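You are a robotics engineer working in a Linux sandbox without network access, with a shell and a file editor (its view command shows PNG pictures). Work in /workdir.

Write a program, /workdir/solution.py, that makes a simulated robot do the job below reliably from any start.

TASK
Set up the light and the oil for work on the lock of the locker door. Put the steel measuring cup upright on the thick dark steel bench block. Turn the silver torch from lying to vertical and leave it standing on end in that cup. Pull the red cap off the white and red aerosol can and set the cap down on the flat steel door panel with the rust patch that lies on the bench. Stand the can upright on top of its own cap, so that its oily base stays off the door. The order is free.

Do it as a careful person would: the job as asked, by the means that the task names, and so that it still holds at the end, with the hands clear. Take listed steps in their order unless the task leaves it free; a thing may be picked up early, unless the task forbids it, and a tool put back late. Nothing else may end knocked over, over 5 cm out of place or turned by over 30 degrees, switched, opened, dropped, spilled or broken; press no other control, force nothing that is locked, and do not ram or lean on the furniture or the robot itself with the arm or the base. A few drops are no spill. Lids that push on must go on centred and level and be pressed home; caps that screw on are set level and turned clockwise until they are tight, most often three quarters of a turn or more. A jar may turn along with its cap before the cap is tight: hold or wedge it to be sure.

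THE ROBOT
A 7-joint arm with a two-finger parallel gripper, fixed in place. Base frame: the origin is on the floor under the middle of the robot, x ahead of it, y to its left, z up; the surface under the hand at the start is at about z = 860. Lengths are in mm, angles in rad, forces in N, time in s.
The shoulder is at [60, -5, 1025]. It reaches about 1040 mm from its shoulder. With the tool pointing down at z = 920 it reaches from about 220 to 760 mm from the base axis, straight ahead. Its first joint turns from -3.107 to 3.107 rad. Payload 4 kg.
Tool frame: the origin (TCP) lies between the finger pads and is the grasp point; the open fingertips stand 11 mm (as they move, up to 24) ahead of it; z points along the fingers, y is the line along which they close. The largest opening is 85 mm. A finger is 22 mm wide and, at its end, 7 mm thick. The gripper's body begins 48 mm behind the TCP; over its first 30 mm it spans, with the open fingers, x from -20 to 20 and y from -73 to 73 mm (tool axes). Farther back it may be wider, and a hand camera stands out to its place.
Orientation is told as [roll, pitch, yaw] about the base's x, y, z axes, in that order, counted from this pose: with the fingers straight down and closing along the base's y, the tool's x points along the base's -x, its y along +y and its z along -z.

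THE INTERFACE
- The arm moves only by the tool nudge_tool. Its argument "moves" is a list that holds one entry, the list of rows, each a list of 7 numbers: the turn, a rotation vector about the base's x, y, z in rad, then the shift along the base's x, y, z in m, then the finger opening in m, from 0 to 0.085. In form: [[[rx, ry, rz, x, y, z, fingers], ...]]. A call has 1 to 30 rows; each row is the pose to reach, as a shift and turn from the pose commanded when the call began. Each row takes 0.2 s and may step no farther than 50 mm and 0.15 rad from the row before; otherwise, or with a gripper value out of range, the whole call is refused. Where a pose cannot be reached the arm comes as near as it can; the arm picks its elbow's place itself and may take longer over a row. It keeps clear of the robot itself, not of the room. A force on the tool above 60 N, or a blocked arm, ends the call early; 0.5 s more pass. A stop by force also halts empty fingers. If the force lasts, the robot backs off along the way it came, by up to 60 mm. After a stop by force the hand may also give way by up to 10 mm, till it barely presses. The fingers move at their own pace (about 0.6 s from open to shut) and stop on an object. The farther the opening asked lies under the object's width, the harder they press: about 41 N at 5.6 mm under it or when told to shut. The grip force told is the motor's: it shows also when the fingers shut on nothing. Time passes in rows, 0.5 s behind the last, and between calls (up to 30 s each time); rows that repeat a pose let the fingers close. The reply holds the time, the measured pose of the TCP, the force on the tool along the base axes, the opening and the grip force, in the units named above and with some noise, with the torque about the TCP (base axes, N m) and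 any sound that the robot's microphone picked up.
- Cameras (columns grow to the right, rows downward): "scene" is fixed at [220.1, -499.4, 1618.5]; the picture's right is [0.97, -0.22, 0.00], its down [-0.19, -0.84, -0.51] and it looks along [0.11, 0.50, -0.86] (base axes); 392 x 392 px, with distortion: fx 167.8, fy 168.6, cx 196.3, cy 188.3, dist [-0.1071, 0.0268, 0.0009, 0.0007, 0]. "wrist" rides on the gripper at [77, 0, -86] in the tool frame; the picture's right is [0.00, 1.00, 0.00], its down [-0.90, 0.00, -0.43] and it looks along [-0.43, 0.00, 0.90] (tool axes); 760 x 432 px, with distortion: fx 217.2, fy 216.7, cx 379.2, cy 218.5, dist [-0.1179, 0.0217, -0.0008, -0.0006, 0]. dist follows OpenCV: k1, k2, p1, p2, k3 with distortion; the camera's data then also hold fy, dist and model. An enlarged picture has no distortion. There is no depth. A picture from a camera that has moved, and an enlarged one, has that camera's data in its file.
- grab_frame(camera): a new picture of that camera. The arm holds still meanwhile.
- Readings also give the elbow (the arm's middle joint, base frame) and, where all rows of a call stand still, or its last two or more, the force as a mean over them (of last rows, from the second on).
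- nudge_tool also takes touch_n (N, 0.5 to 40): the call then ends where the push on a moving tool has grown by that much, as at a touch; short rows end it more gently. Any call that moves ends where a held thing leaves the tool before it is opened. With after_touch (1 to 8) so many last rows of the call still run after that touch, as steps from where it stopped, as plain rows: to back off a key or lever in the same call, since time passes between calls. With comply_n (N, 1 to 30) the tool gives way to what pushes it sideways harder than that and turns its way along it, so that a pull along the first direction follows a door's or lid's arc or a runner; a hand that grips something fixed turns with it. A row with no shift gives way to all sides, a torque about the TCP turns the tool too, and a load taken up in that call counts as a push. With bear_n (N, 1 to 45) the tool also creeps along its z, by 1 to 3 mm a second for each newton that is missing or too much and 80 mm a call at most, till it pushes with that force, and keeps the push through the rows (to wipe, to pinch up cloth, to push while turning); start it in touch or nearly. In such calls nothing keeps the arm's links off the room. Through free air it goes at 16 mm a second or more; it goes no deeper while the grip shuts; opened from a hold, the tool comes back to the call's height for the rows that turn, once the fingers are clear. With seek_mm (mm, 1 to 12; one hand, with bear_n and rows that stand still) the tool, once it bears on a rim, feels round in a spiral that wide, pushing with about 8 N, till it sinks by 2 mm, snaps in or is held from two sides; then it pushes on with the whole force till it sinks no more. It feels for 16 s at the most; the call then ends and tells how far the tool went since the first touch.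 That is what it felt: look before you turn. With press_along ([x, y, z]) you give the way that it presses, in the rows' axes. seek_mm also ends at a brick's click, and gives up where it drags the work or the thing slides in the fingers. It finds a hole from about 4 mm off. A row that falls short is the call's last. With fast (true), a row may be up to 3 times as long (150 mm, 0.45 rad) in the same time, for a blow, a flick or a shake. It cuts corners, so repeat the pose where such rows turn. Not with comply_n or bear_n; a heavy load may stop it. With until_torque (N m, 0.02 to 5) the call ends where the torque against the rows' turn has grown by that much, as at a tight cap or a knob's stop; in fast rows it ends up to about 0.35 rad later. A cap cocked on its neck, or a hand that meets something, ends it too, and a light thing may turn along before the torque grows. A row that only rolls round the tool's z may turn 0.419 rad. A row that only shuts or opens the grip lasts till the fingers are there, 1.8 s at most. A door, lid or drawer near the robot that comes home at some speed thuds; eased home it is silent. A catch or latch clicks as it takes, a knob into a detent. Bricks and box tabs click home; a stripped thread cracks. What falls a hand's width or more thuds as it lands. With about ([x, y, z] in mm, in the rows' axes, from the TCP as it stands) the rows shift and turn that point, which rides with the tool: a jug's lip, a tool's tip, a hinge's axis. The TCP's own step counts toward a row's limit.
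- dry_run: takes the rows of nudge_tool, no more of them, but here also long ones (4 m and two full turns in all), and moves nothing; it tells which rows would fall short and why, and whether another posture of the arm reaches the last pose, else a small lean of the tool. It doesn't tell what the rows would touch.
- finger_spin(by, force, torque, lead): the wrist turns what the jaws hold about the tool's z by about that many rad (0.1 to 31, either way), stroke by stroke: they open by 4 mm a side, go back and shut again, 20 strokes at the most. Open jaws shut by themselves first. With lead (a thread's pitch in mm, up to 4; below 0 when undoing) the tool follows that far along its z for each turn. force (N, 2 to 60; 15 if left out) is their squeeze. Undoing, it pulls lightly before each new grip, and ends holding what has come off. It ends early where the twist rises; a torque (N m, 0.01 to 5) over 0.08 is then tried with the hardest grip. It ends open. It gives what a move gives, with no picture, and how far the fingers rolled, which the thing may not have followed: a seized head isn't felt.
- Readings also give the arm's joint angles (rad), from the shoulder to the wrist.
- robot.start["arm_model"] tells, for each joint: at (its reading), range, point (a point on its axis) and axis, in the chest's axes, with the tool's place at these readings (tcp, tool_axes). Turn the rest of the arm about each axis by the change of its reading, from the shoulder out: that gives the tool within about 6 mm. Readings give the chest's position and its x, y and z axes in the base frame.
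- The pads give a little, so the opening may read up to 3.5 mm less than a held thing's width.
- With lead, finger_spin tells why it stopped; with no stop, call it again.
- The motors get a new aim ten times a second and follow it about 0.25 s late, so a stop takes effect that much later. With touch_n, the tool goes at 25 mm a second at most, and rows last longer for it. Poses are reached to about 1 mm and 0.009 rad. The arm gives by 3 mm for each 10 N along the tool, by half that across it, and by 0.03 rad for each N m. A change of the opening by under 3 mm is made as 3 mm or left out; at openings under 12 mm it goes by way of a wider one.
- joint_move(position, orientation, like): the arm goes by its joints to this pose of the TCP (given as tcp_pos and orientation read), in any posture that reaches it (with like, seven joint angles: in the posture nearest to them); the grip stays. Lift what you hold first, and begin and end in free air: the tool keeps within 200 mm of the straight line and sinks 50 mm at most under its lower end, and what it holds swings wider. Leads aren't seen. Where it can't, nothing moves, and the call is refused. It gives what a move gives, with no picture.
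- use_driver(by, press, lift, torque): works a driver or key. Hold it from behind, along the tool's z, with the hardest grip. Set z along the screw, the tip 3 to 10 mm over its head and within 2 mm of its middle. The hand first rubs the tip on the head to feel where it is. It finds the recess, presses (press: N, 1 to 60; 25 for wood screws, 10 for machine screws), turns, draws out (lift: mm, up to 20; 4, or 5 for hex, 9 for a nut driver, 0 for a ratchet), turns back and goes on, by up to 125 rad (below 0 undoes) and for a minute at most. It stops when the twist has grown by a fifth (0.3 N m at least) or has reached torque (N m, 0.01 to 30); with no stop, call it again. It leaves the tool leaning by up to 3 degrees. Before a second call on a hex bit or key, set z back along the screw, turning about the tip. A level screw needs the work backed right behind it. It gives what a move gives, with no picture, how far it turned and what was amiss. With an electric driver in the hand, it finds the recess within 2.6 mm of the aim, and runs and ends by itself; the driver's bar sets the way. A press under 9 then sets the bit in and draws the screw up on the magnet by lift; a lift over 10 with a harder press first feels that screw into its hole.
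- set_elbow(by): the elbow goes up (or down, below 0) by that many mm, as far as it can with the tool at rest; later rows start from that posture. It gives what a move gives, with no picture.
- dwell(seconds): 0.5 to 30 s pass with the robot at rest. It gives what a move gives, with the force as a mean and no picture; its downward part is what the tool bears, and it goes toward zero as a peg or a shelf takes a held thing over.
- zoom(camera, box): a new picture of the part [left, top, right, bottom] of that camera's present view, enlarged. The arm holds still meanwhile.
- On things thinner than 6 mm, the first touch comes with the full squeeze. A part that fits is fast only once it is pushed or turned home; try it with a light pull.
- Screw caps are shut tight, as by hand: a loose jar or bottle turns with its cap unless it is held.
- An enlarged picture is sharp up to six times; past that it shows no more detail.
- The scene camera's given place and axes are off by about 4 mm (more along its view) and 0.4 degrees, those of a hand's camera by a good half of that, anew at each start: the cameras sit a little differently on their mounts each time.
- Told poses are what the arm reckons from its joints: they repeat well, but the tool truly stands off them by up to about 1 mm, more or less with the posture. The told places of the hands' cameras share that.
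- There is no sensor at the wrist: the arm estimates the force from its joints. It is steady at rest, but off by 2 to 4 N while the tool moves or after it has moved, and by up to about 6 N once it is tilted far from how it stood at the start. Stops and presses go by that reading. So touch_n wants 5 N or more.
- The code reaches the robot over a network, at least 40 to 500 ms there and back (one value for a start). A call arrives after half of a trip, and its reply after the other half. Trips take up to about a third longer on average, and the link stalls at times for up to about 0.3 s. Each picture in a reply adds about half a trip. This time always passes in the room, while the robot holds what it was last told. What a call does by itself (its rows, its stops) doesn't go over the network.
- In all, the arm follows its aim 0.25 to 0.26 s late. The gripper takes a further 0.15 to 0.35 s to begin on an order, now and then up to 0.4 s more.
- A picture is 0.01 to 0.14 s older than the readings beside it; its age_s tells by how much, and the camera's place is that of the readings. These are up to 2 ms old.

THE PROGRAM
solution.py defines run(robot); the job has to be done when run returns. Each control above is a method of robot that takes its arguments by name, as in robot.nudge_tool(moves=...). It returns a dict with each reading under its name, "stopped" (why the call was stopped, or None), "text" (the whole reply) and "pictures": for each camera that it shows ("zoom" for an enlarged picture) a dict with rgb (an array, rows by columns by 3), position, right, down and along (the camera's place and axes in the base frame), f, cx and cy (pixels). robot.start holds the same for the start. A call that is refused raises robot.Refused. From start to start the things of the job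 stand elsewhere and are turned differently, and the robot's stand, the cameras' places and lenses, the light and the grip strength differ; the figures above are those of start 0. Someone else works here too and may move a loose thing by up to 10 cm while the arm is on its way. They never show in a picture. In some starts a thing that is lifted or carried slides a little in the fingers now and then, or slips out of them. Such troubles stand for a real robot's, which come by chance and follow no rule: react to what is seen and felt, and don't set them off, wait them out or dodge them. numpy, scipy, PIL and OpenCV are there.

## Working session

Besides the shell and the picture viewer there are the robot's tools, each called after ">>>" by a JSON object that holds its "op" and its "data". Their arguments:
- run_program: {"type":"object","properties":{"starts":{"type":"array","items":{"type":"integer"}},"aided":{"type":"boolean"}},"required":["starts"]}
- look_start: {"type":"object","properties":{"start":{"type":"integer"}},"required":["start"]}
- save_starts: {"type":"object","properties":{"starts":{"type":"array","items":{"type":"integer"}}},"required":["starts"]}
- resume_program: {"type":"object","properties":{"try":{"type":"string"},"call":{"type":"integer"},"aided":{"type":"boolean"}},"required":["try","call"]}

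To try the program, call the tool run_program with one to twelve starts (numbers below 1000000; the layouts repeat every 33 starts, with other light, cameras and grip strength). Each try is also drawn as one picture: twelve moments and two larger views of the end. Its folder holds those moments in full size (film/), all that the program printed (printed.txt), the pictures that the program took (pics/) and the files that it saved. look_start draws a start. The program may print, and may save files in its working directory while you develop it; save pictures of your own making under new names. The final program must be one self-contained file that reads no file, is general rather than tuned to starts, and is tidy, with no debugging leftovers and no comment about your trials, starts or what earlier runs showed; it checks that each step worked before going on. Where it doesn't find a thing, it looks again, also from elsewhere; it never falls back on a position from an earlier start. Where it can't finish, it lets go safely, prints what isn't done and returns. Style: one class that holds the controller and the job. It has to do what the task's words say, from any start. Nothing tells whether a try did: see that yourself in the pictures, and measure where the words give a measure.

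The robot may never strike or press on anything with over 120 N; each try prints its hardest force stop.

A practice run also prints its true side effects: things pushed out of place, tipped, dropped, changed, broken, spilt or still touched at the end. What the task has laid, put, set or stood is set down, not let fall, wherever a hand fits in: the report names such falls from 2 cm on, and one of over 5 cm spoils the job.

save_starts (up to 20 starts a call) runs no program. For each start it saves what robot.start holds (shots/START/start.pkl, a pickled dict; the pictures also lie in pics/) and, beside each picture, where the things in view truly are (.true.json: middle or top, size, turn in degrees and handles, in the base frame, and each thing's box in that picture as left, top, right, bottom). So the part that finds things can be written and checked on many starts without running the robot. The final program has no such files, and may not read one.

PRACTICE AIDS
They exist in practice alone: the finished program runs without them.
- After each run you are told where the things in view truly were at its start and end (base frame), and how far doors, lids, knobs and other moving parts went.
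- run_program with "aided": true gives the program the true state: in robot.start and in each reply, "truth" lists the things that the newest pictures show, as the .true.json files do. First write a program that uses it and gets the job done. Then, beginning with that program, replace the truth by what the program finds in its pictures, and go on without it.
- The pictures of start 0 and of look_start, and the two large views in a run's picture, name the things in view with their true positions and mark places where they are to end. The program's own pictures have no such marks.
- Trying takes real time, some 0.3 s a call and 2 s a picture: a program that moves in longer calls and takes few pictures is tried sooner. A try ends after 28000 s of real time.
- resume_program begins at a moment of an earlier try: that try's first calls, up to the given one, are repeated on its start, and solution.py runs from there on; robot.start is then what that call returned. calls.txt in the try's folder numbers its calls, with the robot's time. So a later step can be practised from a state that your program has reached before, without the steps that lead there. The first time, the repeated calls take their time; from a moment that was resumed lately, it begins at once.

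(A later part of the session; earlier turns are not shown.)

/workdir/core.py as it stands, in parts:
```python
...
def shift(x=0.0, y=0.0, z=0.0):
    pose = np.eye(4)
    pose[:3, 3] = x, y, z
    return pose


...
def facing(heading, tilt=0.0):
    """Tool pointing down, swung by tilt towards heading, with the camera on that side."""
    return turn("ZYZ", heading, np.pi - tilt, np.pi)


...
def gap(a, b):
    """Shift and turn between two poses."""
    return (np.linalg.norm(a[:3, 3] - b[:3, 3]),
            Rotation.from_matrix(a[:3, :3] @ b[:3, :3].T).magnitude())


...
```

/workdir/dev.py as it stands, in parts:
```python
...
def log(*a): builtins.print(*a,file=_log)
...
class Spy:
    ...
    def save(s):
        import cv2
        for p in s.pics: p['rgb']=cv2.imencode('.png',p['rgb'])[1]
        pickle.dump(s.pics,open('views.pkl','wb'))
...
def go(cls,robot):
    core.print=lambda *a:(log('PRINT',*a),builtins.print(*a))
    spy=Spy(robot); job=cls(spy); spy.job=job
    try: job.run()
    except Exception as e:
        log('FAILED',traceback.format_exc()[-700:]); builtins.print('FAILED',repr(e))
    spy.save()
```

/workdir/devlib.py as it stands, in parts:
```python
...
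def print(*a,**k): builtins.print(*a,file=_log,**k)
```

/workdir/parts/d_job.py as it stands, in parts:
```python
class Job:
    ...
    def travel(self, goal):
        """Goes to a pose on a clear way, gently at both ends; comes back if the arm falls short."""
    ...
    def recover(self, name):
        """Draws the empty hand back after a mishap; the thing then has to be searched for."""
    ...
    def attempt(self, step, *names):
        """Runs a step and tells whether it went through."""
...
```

>>> {"op": "run_program", "data": {"starts": [17], "aided": true}}

```text
start 17: the program ran to its end; ended at 286 s after 160 calls; force stops 0; side effects: none; picture: runs/040_start17/film.png
truly, at the start (base frame, mm): measuring cup middle [517.0, 97.0, 886.0], turned 77.0 degrees; steel bench block middle [121.0, 441.0, 885.0], turned -38.0 degrees; torch middle [744.0, -203.0, 882.0], turned -176.0 degrees; penetrating oil can middle [361.0, 367.0, 941.0], turned -177.0 degrees; locker box door panel middle [466.0, 504.0, 870.0], turned -47.0 degrees; lid middle [361.0, 367.0, 1013.0], turned -177.0 degrees
truly, at the end (base frame, mm): measuring cup middle [103.0, 401.0, 936.0], turned -113.0 degrees; steel bench block middle [121.0, 441.0, 885.0], turned -38.0 degrees; torch middle [119.0, 441.0, 997.0], turned 164.0 degrees; penetrating oil can middle [466.0, 502.0, 1006.0], turned 164.0 degrees; locker box door panel middle [466.0, 504.0, 870.0], turned -47.0 degrees; lid middle [466.0, 502.0, 903.0], turned -152.0 degrees; locker box door stop middle [619.0, 559.0, 985.0], turned to 40.0 degrees (shut -45.0, open 60.0); left fixing tab middle [709.0, 596.0, 1125.0], turned to 50.0 degrees (shut 0.0, open 60.0); spare locker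 key middle [562.0, 301.0, 862.0], turned 25.0 degrees; locker box hinge middle [805.0, 374.0, 985.0], turned to 0.0 degrees (shut 0.0, open 95.0); screw tray middle [661.0, 237.0, 869.0], turned -45.0 degrees; right fixing tab middle [871.0, 433.0, 1125.0], turned to 50.0 degrees (shut 0.0, open 60.0); steel locker box middle [804.0, 525.0, 987.0], turned -45.0 degrees
truly, parts that move: locker box door stop turns from -45 (shut) to 60 (open) degrees: 40 at the start, 40 to 40 on the way, 40 at the end; left fixing tab turns from 0 (shut) to 60 (open) degrees: 50 at the start, 50 to 50 on the way, 50 at the end; left bench drawer slides from 0 (shut) to 320 (open) mm: 0 at the start, 0 to 0 on the way, 0 at the end; locker box door lock barrel turns from 0 (shut) to 360 (open) degrees: -0 at the start, -0 to -0 on the way, -0 at the end; locker box hinge turns from 0 (shut) to 95 (open) degrees: 0 at the start, 0 to 0 on the way, 0 at the end; middle bench drawer slides from 0 (shut) to 320 (open) mm: 0 at the start, 0 to 0 on the way, 0 at the end; right fixing tab turns from 0 (shut) to 60 (open) degrees: 50 at the start, 50 to 50 on the way, 50 at the end; vice jaw slides from 0 (shut) to 80 (open) mm: 0 at the start, 0 to 0 on the way, 0 at the end
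```

```bash
cd /workdir && cp core.py solution.py; grep -E "TIP|PRINT|reach" runs/040_*/log.txt | cut -c1-220; sed -E 's/, /,/g' runs/040_start17/log.txt | awk '$1+0>0{n=$1} n>=84 && n<=100' | grep -vE '^[0-9]+ zoom wrist *$' | cut -c1-200 | head -40
```

```text
84 t135 tip approach travel [51, 392, 990.5] q [1.5, 0.7, -1.2, 2.2, 1.3, 1.8, -2.7] F [3, 0, 0] w 85.3 0   out of reach, approached as far as the arm can: row 1
TIPPED mouth 1 [348. 299. 897.] [-0.69  0.68 -0.25]
84 t135 tip approach travel [51,392,990.5] q [1.5,0.7,-1.2,2.2,1.3,1.8,-2.7] F [3,0,0] w 85.3 0   out of reach,approached as far as the arm can: row 1
  SEE tip.approach cup 0.53 m0.18 err [-0.5,1.5,0.0] -0 
86 t137 tip approach straight [83,414,966.7] q [1.5,0.7,-1.1,2.2,1.4,1.7,-2.7] F [2,0,0] w 85.3 0  
  SEE tip.approach cup 0.52 m0.16 err [0.8,1.2,0.0] 1 
88 t139 tip approach straight [91,418,960.8] q [1.4,0.7,-1.0,2.2,1.5,1.6,-2.7] F [3,1,0] w 85.3 0  
89 t141 tip approach straight [121,441,937.0] q [1.4,0.8,-1.0,2.2,1.6,1.6,-2.7] F [2,-2,-1] w 85.3 0  
  SEE tip.approach cup 0.44 m0.06 err [1.0,1.7,0.0] 1 
91 t143 tip approach straight [121,441,937.1] q [1.4,0.8,-1.0,2.2,1.6,1.6,-2.7] F [3,0,-1] w 85.3 0  
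92 t145 tip grip fingers [121,441,937.7] q [1.4,0.8,-1.0,2.2,1.6,1.6,-2.7] F [2,0,0] w 77.2 26  
93 t147 tip straight [121,441,999.3] q [1.3,0.6,-1.1,2.2,1.5,1.6,-2.5] F [2,1,0] w 77.2 26  | cup in hand [ 10. -36.  19.] y96 t0
94 t154 tip travel [352,302,1014.3] q [0.2,0.9,-1.2,1.1,0.4,1.9,-0.4] F [0,2,0] w 77.2 25  | cup in hand [ 11. -36.  19.] y135 t84
95 t155 tip travel [349,301,959.4] q [0.2,1.0,-1.1,1.2,0.4,1.8,-0.3] F [0,1,0] w 77.2 26  | cup in hand [ 10. -36.  19.] y135 t85
96 t158 tip travel [348,301,960.1] q [0.5,0.7,-0.3,1.2,-0.0,1.7,0.1] F [-1,1,-1] w 77.2 25  | cup in hand [ 10. -35.  19.] y136 t85
97 t163 tip straight [349,300,897.9] q [0.5,0.8,-0.3,1.3,-0.0,1.5,0.1] F [0,0,3] w 77.2 26 stopped in row 23: the force | cup in hand [ 10. -36.  19.] y135 t86
98 t164 tip release fingers [349,300,898.0] q [0.5,0.8,-0.3,1.3,-0.0,1.5,0.1] F [0,1,2] w 85.3 0  
99 t167 tip release straight [398,318,983.1] q [0.5,0.8,-0.3,0.9,-0.0,1.9,0.1] F [0,1,0] w 85.3 0  
TIPPED mouth 1 [348. 299. 897.] [-0.69  0.68 -0.25]
```

```bash
cd /workdir && cat > shortsol.py <<'E'
# practice only: asks for poses too near the body, to see that the arm comes back and goes on
import sys; sys.path.insert(0,'/workdir')
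from dev import *
class Short(Logged):
    tried=False
    def move(s,n):
        if not s.tried:
            s.tried=True
            s.travel(shift(135,395,1100)@facing(1.3,0.1))
            for p,h,t in (((60,360,1060),0.85,1.3),((30,330,1080),1.1,1.25)):
                a=s.tool; ok=s.attempt(s.travel,shift(*p)@facing(h,t)); log('SHORT',ok,'back',np.round(gap(a,s.tool),2),len(s.shunned))
            s.recover(n)
        super().move(n)
def run(robot): go(Short,robot)
E
cp shortsol.py solution.py
```

```text
(no output)
```

>>> {"op": "run_program", "data": {"starts": [17], "aided": true}}

```text
start 17: the program ran to its end; ended at 210 s after 120 calls; force stops 0; side effects: none; picture: runs/041_start17/film.png
truly, at the start (base frame, mm): measuring cup middle [517.0, 97.0, 886.0], turned 77.0 degrees; steel bench block middle [121.0, 441.0, 885.0], turned -38.0 degrees; torch middle [744.0, -203.0, 882.0], turned -176.0 degrees; penetrating oil can middle [361.0, 367.0, 941.0], turned -177.0 degrees; locker box door panel middle [466.0, 504.0, 870.0], turned -47.0 degrees; lid middle [361.0, 367.0, 1013.0], turned -177.0 degrees
truly, at the end (base frame, mm): measuring cup middle [115.0, 482.0, 936.0], turned 96.0 degrees; steel bench block middle [121.0, 441.0, 885.0], turned -38.0 degrees; torch middle [120.0, 440.0, 997.0], turned 164.0 degrees; penetrating oil can middle [468.0, 502.0, 1006.0], turned 160.0 degrees; locker box door panel middle [466.0, 504.0, 870.0], turned -47.0 degrees; lid middle [468.0, 502.0, 903.0], turned -156.0 degrees; locker box door stop middle [619.0, 559.0, 985.0], turned to 40.0 degrees (shut -45.0, open 60.0); left fixing tab middle [709.0, 596.0, 1125.0], turned to 50.0 degrees (shut 0.0, open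 60.0); spare locker key middle [562.0, 301.0, 862.0], turned 25.0 degrees; locker box hinge middle [805.0, 374.0, 985.0], turned to 0.0 degrees (shut 0.0, open 95.0); screw tray middle [661.0, 237.0, 869.0], turned -45.0 degrees; right fixing tab middle [871.0, 433.0, 1125.0], turned to 50.0 degrees (shut 0.0, open 60.0); steel locker box middle [804.0, 525.0, 987.0], turned -45.0 degrees
truly, parts that move: locker box door stop turns from -45 (shut) to 60 (open) degrees: 40 at the start, 40 to 40 on the way, 40 at the end; left fixing tab turns from 0 (shut) to 60 (open) degrees: 50 at the start, 50 to 50 on the way, 50 at the end; left bench drawer slides from 0 (shut) to 320 (open) mm: 0 at the start, 0 to 0 on the way, 0 at the end; locker box hinge turns from 0 (shut) to 95 (open) degrees: 0 at the start, 0 to 0 on the way, 0 at the end; locker box door lock barrel turns from 0 (shut) to 360 (open) degrees: -0 at the start, -0 to -0 on the way, 0 at the end; middle bench drawer slides from 0 (shut) to 320 (open) mm: 0 at the start, 0 to 0 on the way, 0 at the end; right fixing tab turns from 0 (shut) to 60 (open) degrees: 50 at the start, 50 to 50 on the way, 50 at the end; bent end of the strip turns from 0 (shut) to 60 (open) degrees: 35 at the start, 35 to 35 on the way, 35 at the end
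travel: the arm fell short
travel: the arm fell short
```

```bash
cd /workdir && cp core.py solution.py; cmp core.py solution.py && echo restored; grep -E "SHORT|PRINT|reach" runs/041_*/log.txt | cut -c1-230; python3 sm.py 041 6
```

```text
restored
12 t38 travel [135, 319, 1035.2] q [1.3, 0.5, -1.2, 2.1, 1.1, 1.8, -2.2] F [1, 0, 1] w 85.3 0   out of reach, approached as far as the arm can: row 13 (row 13: the arm would meet the robot's body; short by 11.0 mm and 0.122 rad)
PRINT travel: the arm fell short
SHORT False back [0.81 0.01] 1
14 t43 travel [104, 313, 1052.2] q [1.0, 0.4, -1.4, 2.0, 0.9, 1.7, -1.7] F [2, 0, 0] w 85.3 0   out of reach, approached as far as the arm can: row 9 (row 9: the arm would meet the robot's body; short by 5.0 mm and 0.105 rad)
PRINT travel: the arm fell short
SHORT False back [0.65 0.01] 2
041_start17 cap0.52chec door0.85carr block0.83surv cup0.36put torch0.43chec can0.69chec 
   12 t38 travel [135,319,1035.2] w 85.3 0   out of reach,approached as far as the arm can: row 13 (row 13: the arm would meet the robot's body; short by 
   PRINT travel: the arm fell short 
   14 t43 travel [104,313,1052.2] w 85.3 0   out of reach,approached as far as the arm can: row 9 (row 9: the arm would meet the robot's body; short by 5 
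   PRINT travel: the arm fell short pop1@1006.8 
   114 t201 put straight [124,439,1003.2] w 29.6 26  19: the force | torch in hand [4. 1. 5.] y163 t88 FOREARM 46
```

>>> {"op": "run_program", "data": {"starts": [2000,2001,2002,2003,2004,2005,2006,2007,2008,2009,2010,2011]}}

```text
start 2000: the program ran to its end; ended at 299 s after 176 calls; force stops 0; side effects: none; picture: runs/042_start2000/film.png
truly, at the start (base frame, mm): measuring cup middle [403.0, 166.0, 886.0], turned 103.0 degrees; steel bench block middle [86.0, 532.0, 885.0], turned 35.0 degrees; torch middle [610.0, 67.0, 882.0], turned -28.0 degrees; penetrating oil can middle [298.0, 497.0, 941.0], turned -86.0 degrees; locker box door panel middle [431.0, 609.0, 870.0], turned -47.0 degrees; lid middle [298.0, 497.0, 1013.0], turned -86.0 degrees
truly, at the end (base frame, mm): measuring cup middle [77.0, 573.0, 936.0], turned 102.0 degrees; steel bench block middle [86.0, 532.0, 885.0], turned 35.0 degrees; torch middle [86.0, 532.0, 997.0], turned 149.0 degrees; penetrating oil can middle [412.0, 590.0, 1006.0], turned -117.0 degrees; locker box door panel middle [431.0, 609.0, 870.0], turned -47.0 degrees; lid middle [412.0, 590.0, 903.0], turned -86.0 degrees; locker box door stop middle [584.0, 665.0, 985.0], turned to 40.0 degrees (shut -45.0, open 60.0); spare locker key middle [527.0, 407.0, 862.0], turned 25.0 degrees; left fixing tab middle [673.0, 702.0, 1125.0], turned to 50.0 degrees (shut 0.0, open 60.0); locker box hinge middle [770.0, 480.0, 985.0], turned to 0.0 degrees (shut 0.0, open 95.0); screw tray middle [626.0, 343.0, 869.0], turned -45.0 degrees; right fixing tab middle [836.0, 539.0, 1125.0], turned to 50.0 degrees (shut 0.0, open 60.0); steel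 locker box middle [769.0, 631.0, 987.0], turned -45.0 degrees
truly, parts that move: locker box door stop turns from -45 (shut) to 60 (open) degrees: 40 at the start, 40 to 40 on the way, 40 at the end; left bench drawer slides from 0 (shut) to 320 (open) mm: 0 at the start, 0 to 0 on the way, 0 at the end; locker box door lock barrel turns from 0 (shut) to 360 (open) degrees: -0 at the start, -0 to -0 on the way, -0 at the end; locker box hinge turns from 0 (shut) to 95 (open) degrees: 0 at the start, 0 to 0 on the way, 0 at the end; middle bench drawer slides from 0 (shut) to 320 (open) mm: 0 at the start, 0 to 0 on the way, 0 at the end; right fixing tab turns from 0 (shut) to 60 (open) degrees: 50 at the start, 50 to 50 on the way, 50 at the end; left fixing tab turns from 0 (shut) to 60 (open) degrees: 50 at the start, 50 to 50 on the way, 50 at the end; right bench drawer slides from 0 (shut) to 320 (open) mm: 0 at the start, 0 to 0 on the way, 0 at the end
move: the can has left the fingers
move: the torch has left the fingers
move: the torch has left the fingers

start 2001: the program ran to its end; ended at 275 s after 138 calls; force stops 0; side effects: none; picture: runs/042_start2001/film.png
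truly, at the start (base frame, mm): measuring cup middle [345.0, 223.0, 886.0], turned -45.0 degrees; steel bench block middle [199.0, 444.0, 885.0], turned -40.0 degrees; torch middle [557.0, 23.0, 882.0], turned -97.0 degrees; penetrating oil can middle [484.0, 160.0, 941.0], turned -66.0 degrees; locker box door panel middle [430.0, 539.0, 870.0], turned -47.0 degrees; lid middle [484.0, 160.0, 1013.0], turned -66.0 degrees; spare locker key middle [527.0, 336.0, 862.0], turned 25.0 degrees
truly, at the end (base frame, mm): measuring cup middle [225.0, 479.0, 936.0], turned 57.0 degrees; steel bench block middle [199.0, 444.0, 885.0], turned -40.0 degrees; torch middle [200.0, 447.0, 997.0], turned 159.0 degrees; penetrating oil can middle [431.0, 537.0, 1006.0], turned 8.0 degrees; locker box door panel middle [430.0, 539.0, 870.0], turned -47.0 degrees; lid middle [430.0, 536.0, 903.0], turned -38.0 degrees; locker box door stop middle [583.0, 595.0, 985.0], turned to 40.0 degrees (shut -45.0, open 60.0); left fixing tab middle [673.0, 631.0, 1125.0], turned to 50.0 degrees (shut 0.0, open 60.0); spare locker key middle [527.0, 336.0, 862.0], turned 25.0 degrees; locker box hinge middle [770.0, 409.0, 985.0], turned to 0.0 degrees (shut 0.0, open 95.0); screw tray middle [626.0, 272.0, 869.0], turned -45.0 degrees; right fixing tab middle [836.0, 469.0, 1125.0], turned to 50.0 degrees (shut 0.0, open 60.0); steel locker box middle [769.0, 560.0, 987.0], turned -45.0 degrees
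truly, parts that move: locker box hinge turns from 0 (shut) to 95 (open) degrees: 0 at the start, 0 to 0 on the way, 0 at the end; middle bench drawer slides from 0 (shut) to 320 (open) mm: 0 at the start, 0 to 0 on the way, 0 at the end; left fixing tab turns from 0 (shut) to 60 (open) degrees: 50 at the start, 50 to 50 on the way, 50 at the end; locker box door lock barrel turns from 0 (shut) to 360 (open) degrees: -0 at the start, -0 to -0 on the way, 0 at the end; right fixing tab turns from 0 (shut) to 60 (open) degrees: 50 at the start, 50 to 50 on the way, 50 at the end; locker box door stop turns from -45 (shut) to 60 (open) degrees: 40 at the start, 40 to 40 on the way, 40 at the end; left bench drawer slides from 0 (shut) to 320 (open) mm: 0 at the start, 0 to 0 on the way, 0 at the end
move: the torch has left the fingers

start 2002: the program ran to its end; ended at 220 s after 126 calls; force stops 0; side effects: none; picture: runs/042_start2002/film.png
truly, at the start (base frame, mm): measuring cup middle [541.0, 78.0, 886.0], turned -112.0 degrees; steel bench block middle [240.0, 315.0, 885.0], turned 112.0 degrees; torch middle [674.0, -64.0, 882.0], turned -33.0 degrees; penetrating oil can middle [413.0, 267.0, 941.0], turned -40.0 degrees; locker box door panel middle [395.0, 574.0, 870.0], turned -47.0 degrees; lid middle [413.0, 267.0, 1013.0], turned -40.0 degrees; screw tray middle [590.0, 308.0, 869.0], turned -45.0 degrees
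truly, at the end (base frame, mm): measuring cup middle [280.0, 323.0, 936.0], turned 13.0 degrees; steel bench block middle [240.0, 315.0, 885.0], turned 112.0 degrees; torch middle [233.0, 314.0, 997.0], turned 125.0 degrees; penetrating oil can middle [397.0, 573.0, 1006.0], turned 25.0 degrees; locker box door panel middle [395.0, 574.0, 870.0], turned -47.0 degrees; lid middle [396.0, 574.0, 903.0], turned -6.0 degrees; locker box door stop middle [548.0, 630.0, 985.0], turned to 40.0 degrees (shut -45.0, open 60.0); left fixing tab middle [638.0, 666.0, 1125.0], turned to 50.0 degrees (shut 0.0, open 60.0); spare locker key middle [491.0, 371.0, 862.0], turned 25.0 degrees; locker box hinge middle [734.0, 444.0, 985.0], turned to 0.0 degrees (shut 0.0, open 95.0); screw tray middle [590.0, 308.0, 869.0], turned -45.0 degrees; right fixing tab middle [801.0, 504.0, 1125.0], turned to 50.0 degrees (shut 0.0, open 60.0); steel locker box middle [734.0, 595.0, 987.0], turned -45.0 degrees
truly, parts that move: locker box hinge turns from 0 (shut) to 95 (open) degrees: 0 at the start, 0 to 0 on the way, 0 at the end; locker box door stop turns from -45 (shut) to 60 (open) degrees: 40 at the start, 40 to 40 on the way, 40 at the end; locker box door lock barrel turns from 0 (shut) to 360 (open) degrees: -0 at the start, -0 to -0 on the way, -0 at the end; left fixing tab turns from 0 (shut) to 60 (open) degrees: 50 at the start, 50 to 50 on the way, 50 at the end; right fixing tab turns from 0 (shut) to 60 (open) degrees: 50 at the start, 50 to 50 on the way, 50 at the end; bent end of the strip turns from 0 (shut) to 60 (open) degrees: 35 at the start, 35 to 35 on the way, 35 at the end

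start 2003: the program ran to its end; ended at 195 s after 119 calls; force stops 0; side effects: none; picture: runs/042_start2003/film.png
truly, at the start (base frame, mm): measuring cup middle [460.0, 148.0, 886.0], turned 30.0 degrees; steel bench block middle [62.0, 519.0, 885.0], turned -70.0 degrees; torch middle [575.0, -42.0, 882.0], turned 116.0 degrees; penetrating oil can middle [274.0, 248.0, 941.0], turned 69.0 degrees; locker box door panel middle [395.0, 574.0, 870.0], turned -47.0 degrees; lid middle [274.0, 248.0, 1013.0], turned 69.0 degrees; spare locker key middle [491.0, 371.0, 862.0], turned 25.0 degrees; screw tray middle [590.0, 308.0, 869.0], turned -45.0 degrees; screwdriver middle [716.0, 213.0, 872.0], turned 35.0 degrees
truly, at the end (base frame, mm): measuring cup middle [62.0, 561.0, 936.0], turned 89.0 degrees; steel bench block middle [62.0, 519.0, 885.0], turned -70.0 degrees; torch middle [63.0, 518.0, 997.0], turned 156.0 degrees; penetrating oil can middle [396.0, 573.0, 1006.0], turned 129.0 degrees; locker box door panel middle [395.0, 574.0, 870.0], turned -47.0 degrees; lid middle [395.0, 573.0, 903.0], turned 70.0 degrees; locker box door stop middle [548.0, 630.0, 985.0], turned to 40.0 degrees (shut -45.0, open 60.0); left fixing tab middle [638.0, 666.0, 1125.0], turned to 50.0 degrees (shut 0.0, open 60.0); spare locker key middle [491.0, 371.0, 862.0], turned 25.0 degrees; locker box hinge middle [734.0, 444.0, 985.0], turned to 0.0 degrees (shut 0.0, open 95.0); screw tray middle [590.0, 308.0, 869.0], turned -45.0 degrees; right fixing tab middle [801.0, 504.0, 1125.0], turned to 50.0 degrees (shut 0.0, open 60.0); steel locker box middle [734.0, 595.0, 987.0], turned -45.0 degrees
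truly, parts that move: locker box door stop turns from -45 (shut) to 60 (open) degrees: 40 at the start, 40 to 40 on the way, 40 at the end; left fixing tab turns from 0 (shut) to 60 (open) degrees: 50 at the start, 50 to 50 on the way, 50 at the end; locker box hinge turns from 0 (shut) to 95 (open) degrees: 0 at the start, 0 to 0 on the way, 0 at the end; right fixing tab turns from 0 (shut) to 60 (open) degrees: 50 at the start, 50 to 50 on the way, 50 at the end; locker box door lock barrel turns from 0 (shut) to 360 (open) degrees: -0 at the start, -0 to -0 on the way, -0 at the end; right bench drawer slides from 0 (shut) to 320 (open) mm: 0 at the start, 0 to 0 on the way, 0 at the end; middle bench drawer slides from 0 (shut) to 320 (open) mm: 0 at the start, 0 to 0 on the way, 0 at the end; bent end of the strip turns from 0 (shut) to 60 (open) degrees: 35 at the start, 35 to 35 on the way, 35 at the end

start 2004: the program ran to its end; ended at 238 s after 129 calls; force stops 0; side effects: none; picture: runs/042_start2004/film.png
truly, at the start (base frame, mm): measuring cup middle [492.0, 110.0, 886.0], turned -57.0 degrees; steel bench block middle [172.0, 460.0, 885.0], turned -49.0 degrees; torch middle [716.0, -90.0, 882.0], turned -73.0 degrees; penetrating oil can middle [337.0, 350.0, 941.0], turned -106.0 degrees; locker box door panel middle [430.0, 610.0, 870.0], turned -47.0 degrees; lid middle [337.0, 350.0, 1013.0], turned -106.0 degrees; spare locker key middle [527.0, 407.0, 862.0], turned 25.0 degrees
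truly, at the end (base frame, mm): measuring cup middle [194.0, 496.0, 936.0], turned 61.0 degrees; steel bench block middle [172.0, 460.0, 885.0], turned -49.0 degrees; torch middle [173.0, 459.0, 997.0], turned 140.0 degrees; penetrating oil can middle [408.0, 584.0, 1006.0], turned -138.0 degrees; locker box door panel middle [430.0, 610.0, 870.0], turned -47.0 degrees; lid middle [408.0, 584.0, 903.0], turned -93.0 degrees; locker box door stop middle [583.0, 665.0, 985.0], turned to 40.0 degrees (shut -45.0, open 60.0); spare locker key middle [527.0, 407.0, 862.0], turned 25.0 degrees; left fixing tab middle [673.0, 702.0, 1125.0], turned to 50.0 degrees (shut 0.0, open 60.0); locker box hinge middle [770.0, 480.0, 985.0], turned to 0.0 degrees (shut 0.0, open 95.0); screw tray middle [626.0, 343.0, 869.0], turned -45.0 degrees; steel locker box middle [769.0, 631.0, 987.0], turned -45.0 degrees
truly, parts that move: locker box door stop turns from -45 (shut) to 60 (open) degrees: 40 at the start, 40 to 40 on the way, 40 at the end; left bench drawer slides from 0 (shut) to 320 (open) mm: 0 at the start, 0 to 0 on the way, 0 at the end; middle bench drawer slides from 0 (shut) to 320 (open) mm: 0 at the start, 0 to 0 on the way, 0 at the end; locker box hinge turns from 0 (shut) to 95 (open) degrees: 0 at the start, 0 to 0 on the way, 0 at the end; locker box door lock barrel turns from 0 (shut) to 360 (open) degrees: -0 at the start, -0 to -0 on the way, 0 at the end; left fixing tab turns from 0 (shut) to 60 (open) degrees: 50 at the start, 50 to 50 on the way, 50 at the end; right bench drawer slides from 0 (shut) to 320 (open) mm: 0 at the start, 0 to 0 on the way, 0 at the end; vice jaw slides from 0 (shut) to 80 (open) mm: 0 at the start, 0 to 0 on the way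, 0 at the end

start 2005: the program ran to its end; ended at 198 s after 116 calls; force stops 0; side effects: none; picture: runs/042_start2005/film.png
truly, at the start (base frame, mm): measuring cup middle [477.0, 185.0, 886.0], turned 42.0 degrees; steel bench block middle [153.0, 548.0, 885.0], turned -123.0 degrees; torch middle [798.0, -99.0, 882.0], turned -175.0 degrees; penetrating oil can middle [476.0, 381.0, 941.0], turned -154.0 degrees; locker box door panel middle [501.0, 609.0, 870.0], turned -47.0 degrees; lid middle [476.0, 381.0, 1013.0], turned -154.0 degrees
truly, at the end (base frame, mm): measuring cup middle [150.0, 590.0, 936.0], turned 94.0 degrees; steel bench block middle [153.0, 548.0, 885.0], turned -123.0 degrees; torch middle [152.0, 548.0, 997.0], turned 146.0 degrees; penetrating oil can middle [495.0, 556.0, 1006.0], turned -122.0 degrees; locker box door panel middle [501.0, 609.0, 870.0], turned -47.0 degrees; lid middle [496.0, 555.0, 903.0], turned -151.0 degrees; spare locker key middle [597.0, 407.0, 862.0], turned 25.0 degrees; locker box door stop middle [654.0, 665.0, 985.0], turned to 40.0 degrees (shut -45.0, open 60.0); left fixing tab middle [744.0, 702.0, 1125.0], turned to 50.0 degrees (shut 0.0, open 60.0); screw tray middle [697.0, 343.0, 869.0], turned -45.0 degrees; locker box hinge middle [840.0, 480.0, 985.0], turned to 0.0 degrees (shut 0.0, open 95.0); right fixing tab middle [907.0, 539.0, 1125.0], turned to 50.0 degrees (shut 0.0, open 60.0); steel locker box middle [840.0, 631.0, 987.0], turned -45.0 degrees; screwdriver middle [822.0, 248.0, 872.0], turned 35.0 degrees
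truly, parts that move: locker box door stop turns from -45 (shut) to 60 (open) degrees: 40 at the start, 40 to 40 on the way, 40 at the end; locker box hinge turns from 0 (shut) to 95 (open) degrees: 0 at the start, 0 to 0 on the way, 0 at the end; left fixing tab turns from 0 (shut) to 60 (open) degrees: 50 at the start, 50 to 50 on the way, 50 at the end; left bench drawer slides from 0 (shut) to 320 (open) mm: 0 at the start, 0 to 0 on the way, 0 at the end; middle bench drawer slides from 0 (shut) to 320 (open) mm: 0 at the start, 0 to 0 on the way, 0 at the end; locker box door lock barrel turns from 0 (shut) to 360 (open) degrees: -0 at the start, -0 to -0 on the way, 0 at the end; vice jaw slides from 0 (shut) to 80 (open) mm: 0 at the start, 0 to 0 on the way, 0 at the end; bent end of the strip turns from 0 (shut) to 60 (open) degrees: 35 at the start, 35 to 35 on the way, 35 at the end

start 2006: the program ran to its end; ended at 230 s after 142 calls; force stops 0; side effects: none; picture: runs/042_start2006/film.png
truly, at the start (base frame, mm): measuring cup middle [361.0, -311.0, 886.0], turned -71.0 degrees; steel bench block middle [334.0, -106.0, 885.0], turned 87.0 degrees; torch middle [430.0, -552.0, 882.0], turned -51.0 degrees; penetrating oil can middle [425.0, 62.0, 941.0], turned -27.0 degrees; locker box door panel middle [685.0, 76.0, 870.0], turned -92.0 degrees; lid middle [425.0, 62.0, 1013.0], turned -27.0 degrees
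truly, at the end (base frame, mm): measuring cup middle [350.0, -145.0, 936.0], turned -66.0 degrees; steel bench block middle [334.0, -106.0, 885.0], turned 87.0 degrees; torch middle [330.0, -115.0, 997.0], turned 96.0 degrees; penetrating oil can middle [685.0, 76.0, 1006.0], turned -67.0 degrees; locker box door panel middle [685.0, 76.0, 870.0], turned -92.0 degrees; lid middle [685.0, 76.0, 903.0], turned -19.0 degrees; locker box door stop middle [833.0, 8.0, 985.0], turned to 40.0 degrees (shut -45.0, open 60.0); left fixing tab middle [922.0, -30.0, 1125.0], turned to 50.0 degrees (shut 0.0, open 60.0); spare locker key middle [610.0, -135.0, 862.0], turned -20.0 degrees; locker box hinge middle [834.0, -255.0, 985.0], turned to 0.0 degrees (shut 0.0, open 95.0); screw tray middle [635.0, -250.0, 869.0], turned -90.0 degrees; right fixing tab middle [922.0, -260.0, 1125.0], turned to 50.0 degrees (shut 0.0, open 60.0); steel locker box middle [940.0, -148.0, 987.0], turned -90.0 degrees
truly, parts that move: locker box door stop turns from -45 (shut) to 60 (open) degrees: 40 at the start, 40 to 40 on the way, 40 at the end; left bench drawer slides from 0 (shut) to 320 (open) mm: 0 at the start, 0 to 0 on the way, 0 at the end; locker box door lock barrel turns from 0 (shut) to 360 (open) degrees: -0 at the start, -0 to -0 on the way, 0 at the end; locker box hinge turns from 0 (shut) to 95 (open) degrees: 0 at the start, 0 to 0 on the way, 0 at the end; right fixing tab turns from 0 (shut) to 60 (open) degrees: 50 at the start, 50 to 50 on the way, 50 at the end; middle bench drawer slides from 0 (shut) to 320 (open) mm: 0 at the start, 0 to 0 on the way, 0 at the end; bent end of the strip turns from 0 (shut) to 60 (open) degrees: 35 at the start, 35 to 35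 on the way, 35 at the end; right bench drawer slides from 0 (shut) to 320 (open) mm: 0 at the start, 0 to 0 on the way, 0 at the end
move: the torch has left the fingers

start 2007: the program ran to its end; ended at 280 s after 165 calls; force stops 0; side effects: none; picture: runs/042_start2007/film.png
truly, at the start (base frame, mm): measuring cup middle [362.0, 250.0, 886.0], turned 139.0 degrees; steel bench block middle [56.0, 553.0, 885.0], turned -166.0 degrees; torch middle [643.0, -15.0, 882.0], turned 26.0 degrees; penetrating oil can middle [346.0, 439.0, 941.0], turned -71.0 degrees; locker box door panel middle [430.0, 610.0, 870.0], turned -47.0 degrees; lid middle [346.0, 439.0, 1013.0], turned -71.0 degrees
truly, at the end (base frame, mm): measuring cup middle [48.0, 594.0, 936.0], turned 105.0 degrees; steel bench block middle [56.0, 553.0, 885.0], turned -166.0 degrees; torch middle [58.0, 553.0, 997.0], turned 153.0 degrees; penetrating oil can middle [413.0, 587.0, 1006.0], turned -44.0 degrees; locker box door panel middle [430.0, 610.0, 870.0], turned -47.0 degrees; lid middle [412.0, 588.0, 903.0], turned -66.0 degrees; locker box door stop middle [583.0, 665.0, 985.0], turned to 40.0 degrees (shut -45.0, open 60.0); spare locker key middle [527.0, 407.0, 862.0], turned 25.0 degrees; left fixing tab middle [673.0, 702.0, 1125.0], turned to 50.0 degrees (shut 0.0, open 60.0); locker box hinge middle [770.0, 480.0, 985.0], turned to 0.0 degrees (shut 0.0, open 95.0); screw tray middle [626.0, 343.0, 869.0], turned -45.0 degrees; right fixing tab middle [836.0, 539.0, 1125.0], turned to 50.0 degrees (shut 0.0, open 60.0); steel locker box middle [769.0, 631.0, 987.0], turned -45.0 degrees
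truly, parts that move: locker box door stop turns from -45 (shut) to 60 (open) degrees: 40 at the start, 40 to 40 on the way, 40 at the end; left bench drawer slides from 0 (shut) to 320 (open) mm: 0 at the start, 0 to 0 on the way, 0 at the end; left fixing tab turns from 0 (shut) to 60 (open) degrees: 50 at the start, 50 to 50 on the way, 50 at the end; locker box hinge turns from 0 (shut) to 95 (open) degrees: 0 at the start, 0 to 0 on the way, 0 at the end; locker box door lock barrel turns from 0 (shut) to 360 (open) degrees: -0 at the start, -0 to -0 on the way, 0 at the end; right fixing tab turns from 0 (shut) to 60 (open) degrees: 50 at the start, 50 to 50 on the way, 50 at the end; bent end of the strip turns from 0 (shut) to 60 (open) degrees: 35 at the start, 35 to 35 on the way, 35 at the end
move: the cap has left the fingers

start 2008: the program ran to its end; ended at 283 s after 157 calls; force stops 0; side effects: none; picture: runs/042_start2008/film.png
truly, at the start (base frame, mm): measuring cup middle [508.0, 88.0, 886.0], turned 62.0 degrees; steel bench block middle [150.0, 412.0, 885.0], turned 53.0 degrees; torch middle [750.0, -129.0, 882.0], turned 33.0 degrees; penetrating oil can middle [348.0, 141.0, 941.0], turned 77.0 degrees; locker box door panel middle [466.0, 503.0, 870.0], turned -47.0 degrees; lid middle [348.0, 141.0, 1013.0], turned 77.0 degrees
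truly, at the end (base frame, mm): measuring cup middle [146.0, 454.0, 936.0], turned 93.0 degrees; steel bench block middle [150.0, 412.0, 885.0], turned 53.0 degrees; torch middle [145.0, 419.0, 997.0], turned -48.0 degrees; penetrating oil can middle [467.0, 504.0, 1006.0], turned 171.0 degrees; locker box door panel middle [466.0, 503.0, 870.0], turned -47.0 degrees; lid middle [466.0, 506.0, 903.0], turned 109.0 degrees; locker box door stop middle [619.0, 559.0, 985.0], turned to 40.0 degrees (shut -45.0, open 60.0); left fixing tab middle [709.0, 596.0, 1125.0], turned to 50.0 degrees (shut 0.0, open 60.0); spare locker key middle [562.0, 301.0, 862.0], turned 25.0 degrees; locker box hinge middle [805.0, 374.0, 985.0], turned to 0.0 degrees (shut 0.0, open 95.0); screw tray middle [661.0, 237.0, 869.0], turned -45.0 degrees; right fixing tab middle [871.0, 433.0, 1125.0], turned to 50.0 degrees (shut 0.0, open 60.0); steel locker box middle [805.0, 525.0, 987.0], turned -45.0 degrees
truly, parts that move: locker box hinge turns from 0 (shut) to 95 (open) degrees: 0 at the start, 0 to 0 on the way, 0 at the end; middle bench drawer slides from 0 (shut) to 320 (open) mm: 0 at the start, 0 to 0 on the way, 0 at the end; left bench drawer slides from 0 (shut) to 320 (open) mm: 0 at the start, 0 to 0 on the way, 0 at the end; locker box door lock barrel turns from 0 (shut) to 360 (open) degrees: -0 at the start, -0 to -0 on the way, 0 at the end; locker box door stop turns from -45 (shut) to 60 (open) degrees: 40 at the start, 40 to 40 on the way, 40 at the end; left fixing tab turns from 0 (shut) to 60 (open) degrees: 50 at the start, 50 to 50 on the way, 50 at the end; right fixing tab turns from 0 (shut) to 60 (open) degrees: 50 at the start, 50 to 50 on the way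, 50 at the end; bent end of the strip turns from 0 (shut) to 60 (open) degrees: 35 at the start, 35 to 35 on the way, 35 at the end
move: the torch has left the fingers
move: the torch needs a new grip

start 2009: the program ran to its end; ended at 176 s after 115 calls; force stops 0; side effects: none; picture: runs/042_start2009/film.png
truly, at the start (base frame, mm): measuring cup middle [428.0, 204.0, 886.0], turned 61.0 degrees; steel bench block middle [59.0, 596.0, 885.0], turned 136.0 degrees; torch middle [503.0, 99.0, 882.0], turned 54.0 degrees; penetrating oil can middle [387.0, 375.0, 941.0], turned 63.0 degrees; locker box door panel middle [431.0, 609.0, 870.0], turned -47.0 degrees; lid middle [387.0, 375.0, 1013.0], turned 63.0 degrees
truly, at the end (base frame, mm): measuring cup middle [53.0, 637.0, 936.0], turned 101.0 degrees; steel bench block middle [59.0, 596.0, 885.0], turned 136.0 degrees; torch middle [64.0, 595.0, 997.0], turned 155.0 degrees; penetrating oil can middle [410.0, 589.0, 1006.0], turned 112.0 degrees; locker box door panel middle [431.0, 609.0, 870.0], turned -47.0 degrees; lid middle [409.0, 590.0, 903.0], turned 70.0 degrees; locker box door stop middle [584.0, 665.0, 985.0], turned to 40.0 degrees (shut -45.0, open 60.0); spare locker key middle [527.0, 407.0, 862.0], turned 25.0 degrees; left fixing tab middle [673.0, 702.0, 1125.0], turned to 50.0 degrees (shut 0.0, open 60.0); locker box hinge middle [770.0, 480.0, 985.0], turned to 0.0 degrees (shut 0.0, open 95.0); screw tray middle [626.0, 343.0, 869.0], turned -45.0 degrees; right fixing tab middle [836.0, 539.0, 1125.0], turned to 50.0 degrees (shut 0.0, open 60.0); steel locker box middle [769.0, 631.0, 987.0], turned -45.0 degrees
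truly, parts that move: locker box door stop turns from -45 (shut) to 60 (open) degrees: 40 at the start, 40 to 40 on the way, 40 at the end; locker box hinge turns from 0 (shut) to 95 (open) degrees: 0 at the start, 0 to 0 on the way, 0 at the end; left bench drawer slides from 0 (shut) to 320 (open) mm: 0 at the start, 0 to 0 on the way, 0 at the end; left fixing tab turns from 0 (shut) to 60 (open) degrees: 50 at the start, 50 to 50 on the way, 50 at the end; locker box door lock barrel turns from 0 (shut) to 360 (open) degrees: -0 at the start, -0 to -0 on the way, 0 at the end; right fixing tab turns from 0 (shut) to 60 (open) degrees: 50 at the start, 50 to 50 on the way, 50 at the end

start 2010: the program ran to its end; ended at 179 s after 106 calls; force stops 0; side effects: none; picture: runs/042_start2010/film.png
truly, at the start (base frame, mm): measuring cup middle [519.0, 135.0, 886.0], turned 134.0 degrees; steel bench block middle [391.0, 371.0, 885.0], turned 96.0 degrees; torch middle [721.0, 59.0, 882.0], turned -134.0 degrees; penetrating oil can middle [590.0, 255.0, 941.0], turned -106.0 degrees; locker box door panel middle [536.0, 574.0, 870.0], turned -47.0 degrees; lid middle [590.0, 255.0, 1013.0], turned -106.0 degrees
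truly, at the end (base frame, mm): measuring cup middle [414.0, 406.0, 936.0], turned 59.0 degrees; steel bench block middle [391.0, 371.0, 885.0], turned 96.0 degrees; torch middle [392.0, 370.0, 997.0], turned 110.0 degrees; penetrating oil can middle [531.0, 519.0, 1006.0], turned -70.0 degrees; locker box door panel middle [536.0, 574.0, 870.0], turned -47.0 degrees; lid middle [530.0, 520.0, 903.0], turned -97.0 degrees; spare locker key middle [633.0, 371.0, 862.0], turned 25.0 degrees; locker box door stop middle [689.0, 630.0, 985.0], turned to 40.0 degrees (shut -45.0, open 60.0); hinge screw middle [689.0, 320.0, 865.0], turned -25.0 degrees; hinge screw middle [721.0, 349.0, 865.0], turned -105.0 degrees; screw tray middle [732.0, 308.0, 869.0], turned -45.0 degrees; hinge screw middle [740.0, 322.0, 865.0], turned 55.0 degrees; left fixing tab middle [779.0, 667.0, 1125.0], turned to 50.0 degrees (shut 0.0, open 60.0); locker box hinge middle [876.0, 445.0, 985.0], turned to 0.0 degrees (shut 0.0, open 95.0); hinge screw middle [774.0, 295.0, 865.0], turned 125.0 degrees; right fixing tab middle [942.0, 504.0, 1125.0], turned to 50.0 degrees (shut 0.0, open 60.0)
truly, parts that move: locker box hinge turns from 0 (shut) to 95 (open) degrees: 0 at the start, 0 to 0 on the way, 0 at the end; middle bench drawer slides from 0 (shut) to 320 (open) mm: 0 at the start, 0 to 0 on the way, 0 at the end; locker box door stop turns from -45 (shut) to 60 (open) degrees: 40 at the start, 40 to 40 on the way, 40 at the end; right fixing tab turns from 0 (shut) to 60 (open) degrees: 50 at the start, 50 to 50 on the way, 50 at the end; left bench drawer slides from 0 (shut) to 320 (open) mm: 0 at the start, 0 to 0 on the way, 0 at the end; left fixing tab turns from 0 (shut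) to 60 (open) degrees: 50 at the start, 50 to 50 on the way, 50 at the end; locker box door lock barrel turns from 0 (shut) to 360 (open) degrees: -0 at the start, -0 to -0 on the way, 0 at the end; right bench drawer slides from 0 (shut) to 320 (open) mm: 0 at the start, 0 to 0 on the way, 0 at the end

start 2011: the program ran to its end; ended at 193 s after 107 calls; force stops 0; side effects: none; picture: runs/042_start2011/film.png
truly, at the start (base frame, mm): measuring cup middle [396.0, 81.0, 886.0], turned 118.0 degrees; steel bench block middle [85.0, 436.0, 885.0], turned 102.0 degrees; torch middle [714.0, -31.0, 882.0], turned 139.0 degrees; penetrating oil can middle [304.0, 201.0, 941.0], turned -86.0 degrees; locker box door panel middle [430.0, 539.0, 870.0], turned -47.0 degrees; lid middle [304.0, 201.0, 1013.0], turned -86.0 degrees; spare locker key middle [527.0, 336.0, 862.0], turned 25.0 degrees; screw tray middle [626.0, 272.0, 869.0], turned -45.0 degrees
truly, at the end (base frame, mm): measuring cup middle [76.0, 479.0, 936.0], turned 101.0 degrees; steel bench block middle [85.0, 436.0, 885.0], turned 102.0 degrees; torch middle [83.0, 436.0, 997.0], turned 167.0 degrees; penetrating oil can middle [433.0, 538.0, 1006.0], turned -12.0 degrees; locker box door panel middle [430.0, 539.0, 870.0], turned -47.0 degrees; lid middle [433.0, 539.0, 903.0], turned -86.0 degrees; locker box door stop middle [583.0, 595.0, 985.0], turned to 40.0 degrees (shut -45.0, open 60.0); left fixing tab middle [673.0, 631.0, 1125.0], turned to 50.0 degrees (shut 0.0, open 60.0); spare locker key middle [527.0, 336.0, 862.0], turned 25.0 degrees; locker box hinge middle [770.0, 409.0, 985.0], turned to 0.0 degrees (shut 0.0, open 95.0); screw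 tray middle [626.0, 272.0, 869.0], turned -45.0 degrees; right fixing tab middle [836.0, 469.0, 1125.0], turned to 50.0 degrees (shut 0.0, open 60.0); steel locker box middle [769.0, 560.0, 987.0], turned -45.0 degrees
truly, parts that move: locker box door stop turns from -45 (shut) to 60 (open) degrees: 40 at the start, 40 to 40 on the way, 40 at the end; left fixing tab turns from 0 (shut) to 60 (open) degrees: 50 at the start, 50 to 50 on the way, 50 at the end; locker box hinge turns from 0 (shut) to 95 (open) degrees: 0 at the start, 0 to 0 on the way, 0 at the end; right fixing tab turns from 0 (shut) to 60 (open) degrees: 50 at the start, 50 to 50 on the way, 50 at the end; locker box door lock barrel turns from 0 (shut) to 360 (open) degrees: -0 at the start, -0 to -0 on the way, 0 at the end; bent end of the strip turns from 0 (shut) to 60 (open) degrees: 35 at the start, 35 to 35 on the way, 35 at the end
```

```bash
cd /workdir && ls runs/042_start2000 runs/042_start2000/film; ls runs/042_start2000/pics | tail -4; python3 -c "
from PIL import Image
print(Image.open('runs/042_start2000/film.png').size)
import glob
for f in sorted(glob.glob('runs/042_start2000/film/*'))[-4:]:
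    try: print(f, Image.open(f).size)
    except Exception as e: print(f,e)
"; cat res.py; tail -n 3 runs/042_start2000/calls.txt | cut -c1-200
```

```text
runs/042_start2000:
calls.txt
film
film.png
pics
printed.txt
solution.py

runs/042_start2000/film:
00_0s.png
01_27s.png
02_45s.png
03_65s.png
04_85s.png
05_106s.png
06_125s.png
07_152s.png
08_185s.png
09_223s.png
10_264s.png
11_299s.png
206_zoom.json
206_zoom.png
208_zoom.json
208_zoom.png
(1280, 1000)
runs/042_start2000/film/08_185s.png (640, 400)
runs/042_start2000/film/09_223s.png (640, 400)
runs/042_start2000/film/10_264s.png (640, 400)
runs/042_start2000/film/11_299s.png (640, 400)
# resume wrapper: restores the job's beliefs from the views of an earlier try
from dev import *
def resume(robot,run,call,placed,lostname):
    V=pickle.load(open('/workdir/runs/%s/views.pkl'%run,'rb'))
    v=[v for v in V if v['call']>call and v['things']][0]; h=[w for w in V if w['things'] and len(w['things'])==6][0]
    class R(Logged):
        def survey(s):
            s.things=dict(v['things']); s.homes=dict(h['things']); s.mount=v['mount']; s.placed=set(placed); s.capped='cap' not in placed and lostname!='cap'
            door=s.homes['door']; behind = door[:3, 1] * np.sign((door[:3, 3] - SHOULDER) @ door[:3, 1]); left = np.cross([0, 0, 1], behind)
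            s.walls = [(door[:3, 3] + TO_CABINET * left, -left), (door[:3, 3] + TO_LOCKER * behind, -behind)]
            s.look(); s.recover(lostname)
        def picture(s,camera): return s.robot.zoom(camera=camera, box=[0,0,760,432])['pictures']['zoom']
    go(R,robot)
174 295.1 s zoom
175 298.8 s nudge_tool
176 298.9 s zoom
```

View /workdir/runs/042_start2008/film.png

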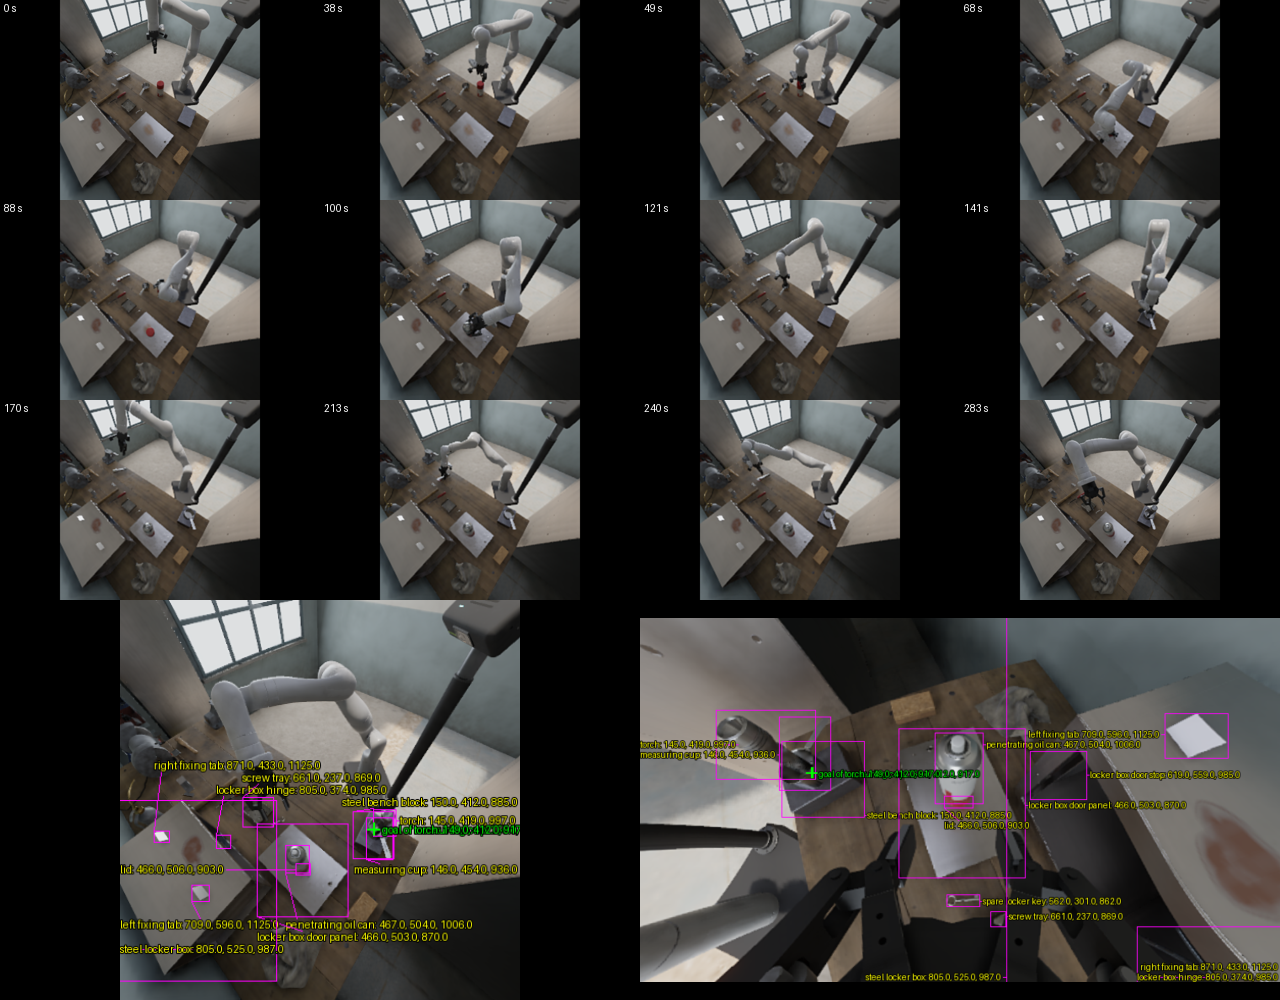

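```bash
cd /workdir && cat > ends.py <<'E'
import sys,glob
from PIL import Image,ImageDraw
D=sorted(glob.glob('runs/%s_start*'%sys.argv[1]))
W,H=500,284
M=Image.new('RGB',(W*3,H*((len(D)+2)//3)))
for i,d in enumerate(D):
    f=sorted(glob.glob(d+'/pics/*_zoom.png'))[-1]
    im=Image.open(f).convert('RGB'); w,h=im.size
    im=im.resize((W,H),Image.LANCZOS); ImageDraw.Draw(im).text((4,4),d[-4:],fill=(255,255,0))
    M.paste(im,(i%3*W,i//3*H))
M.save(sys.argv[2])
E
python3 ends.py 042 /tmp/ends042.png
```

```text
(no output)
```

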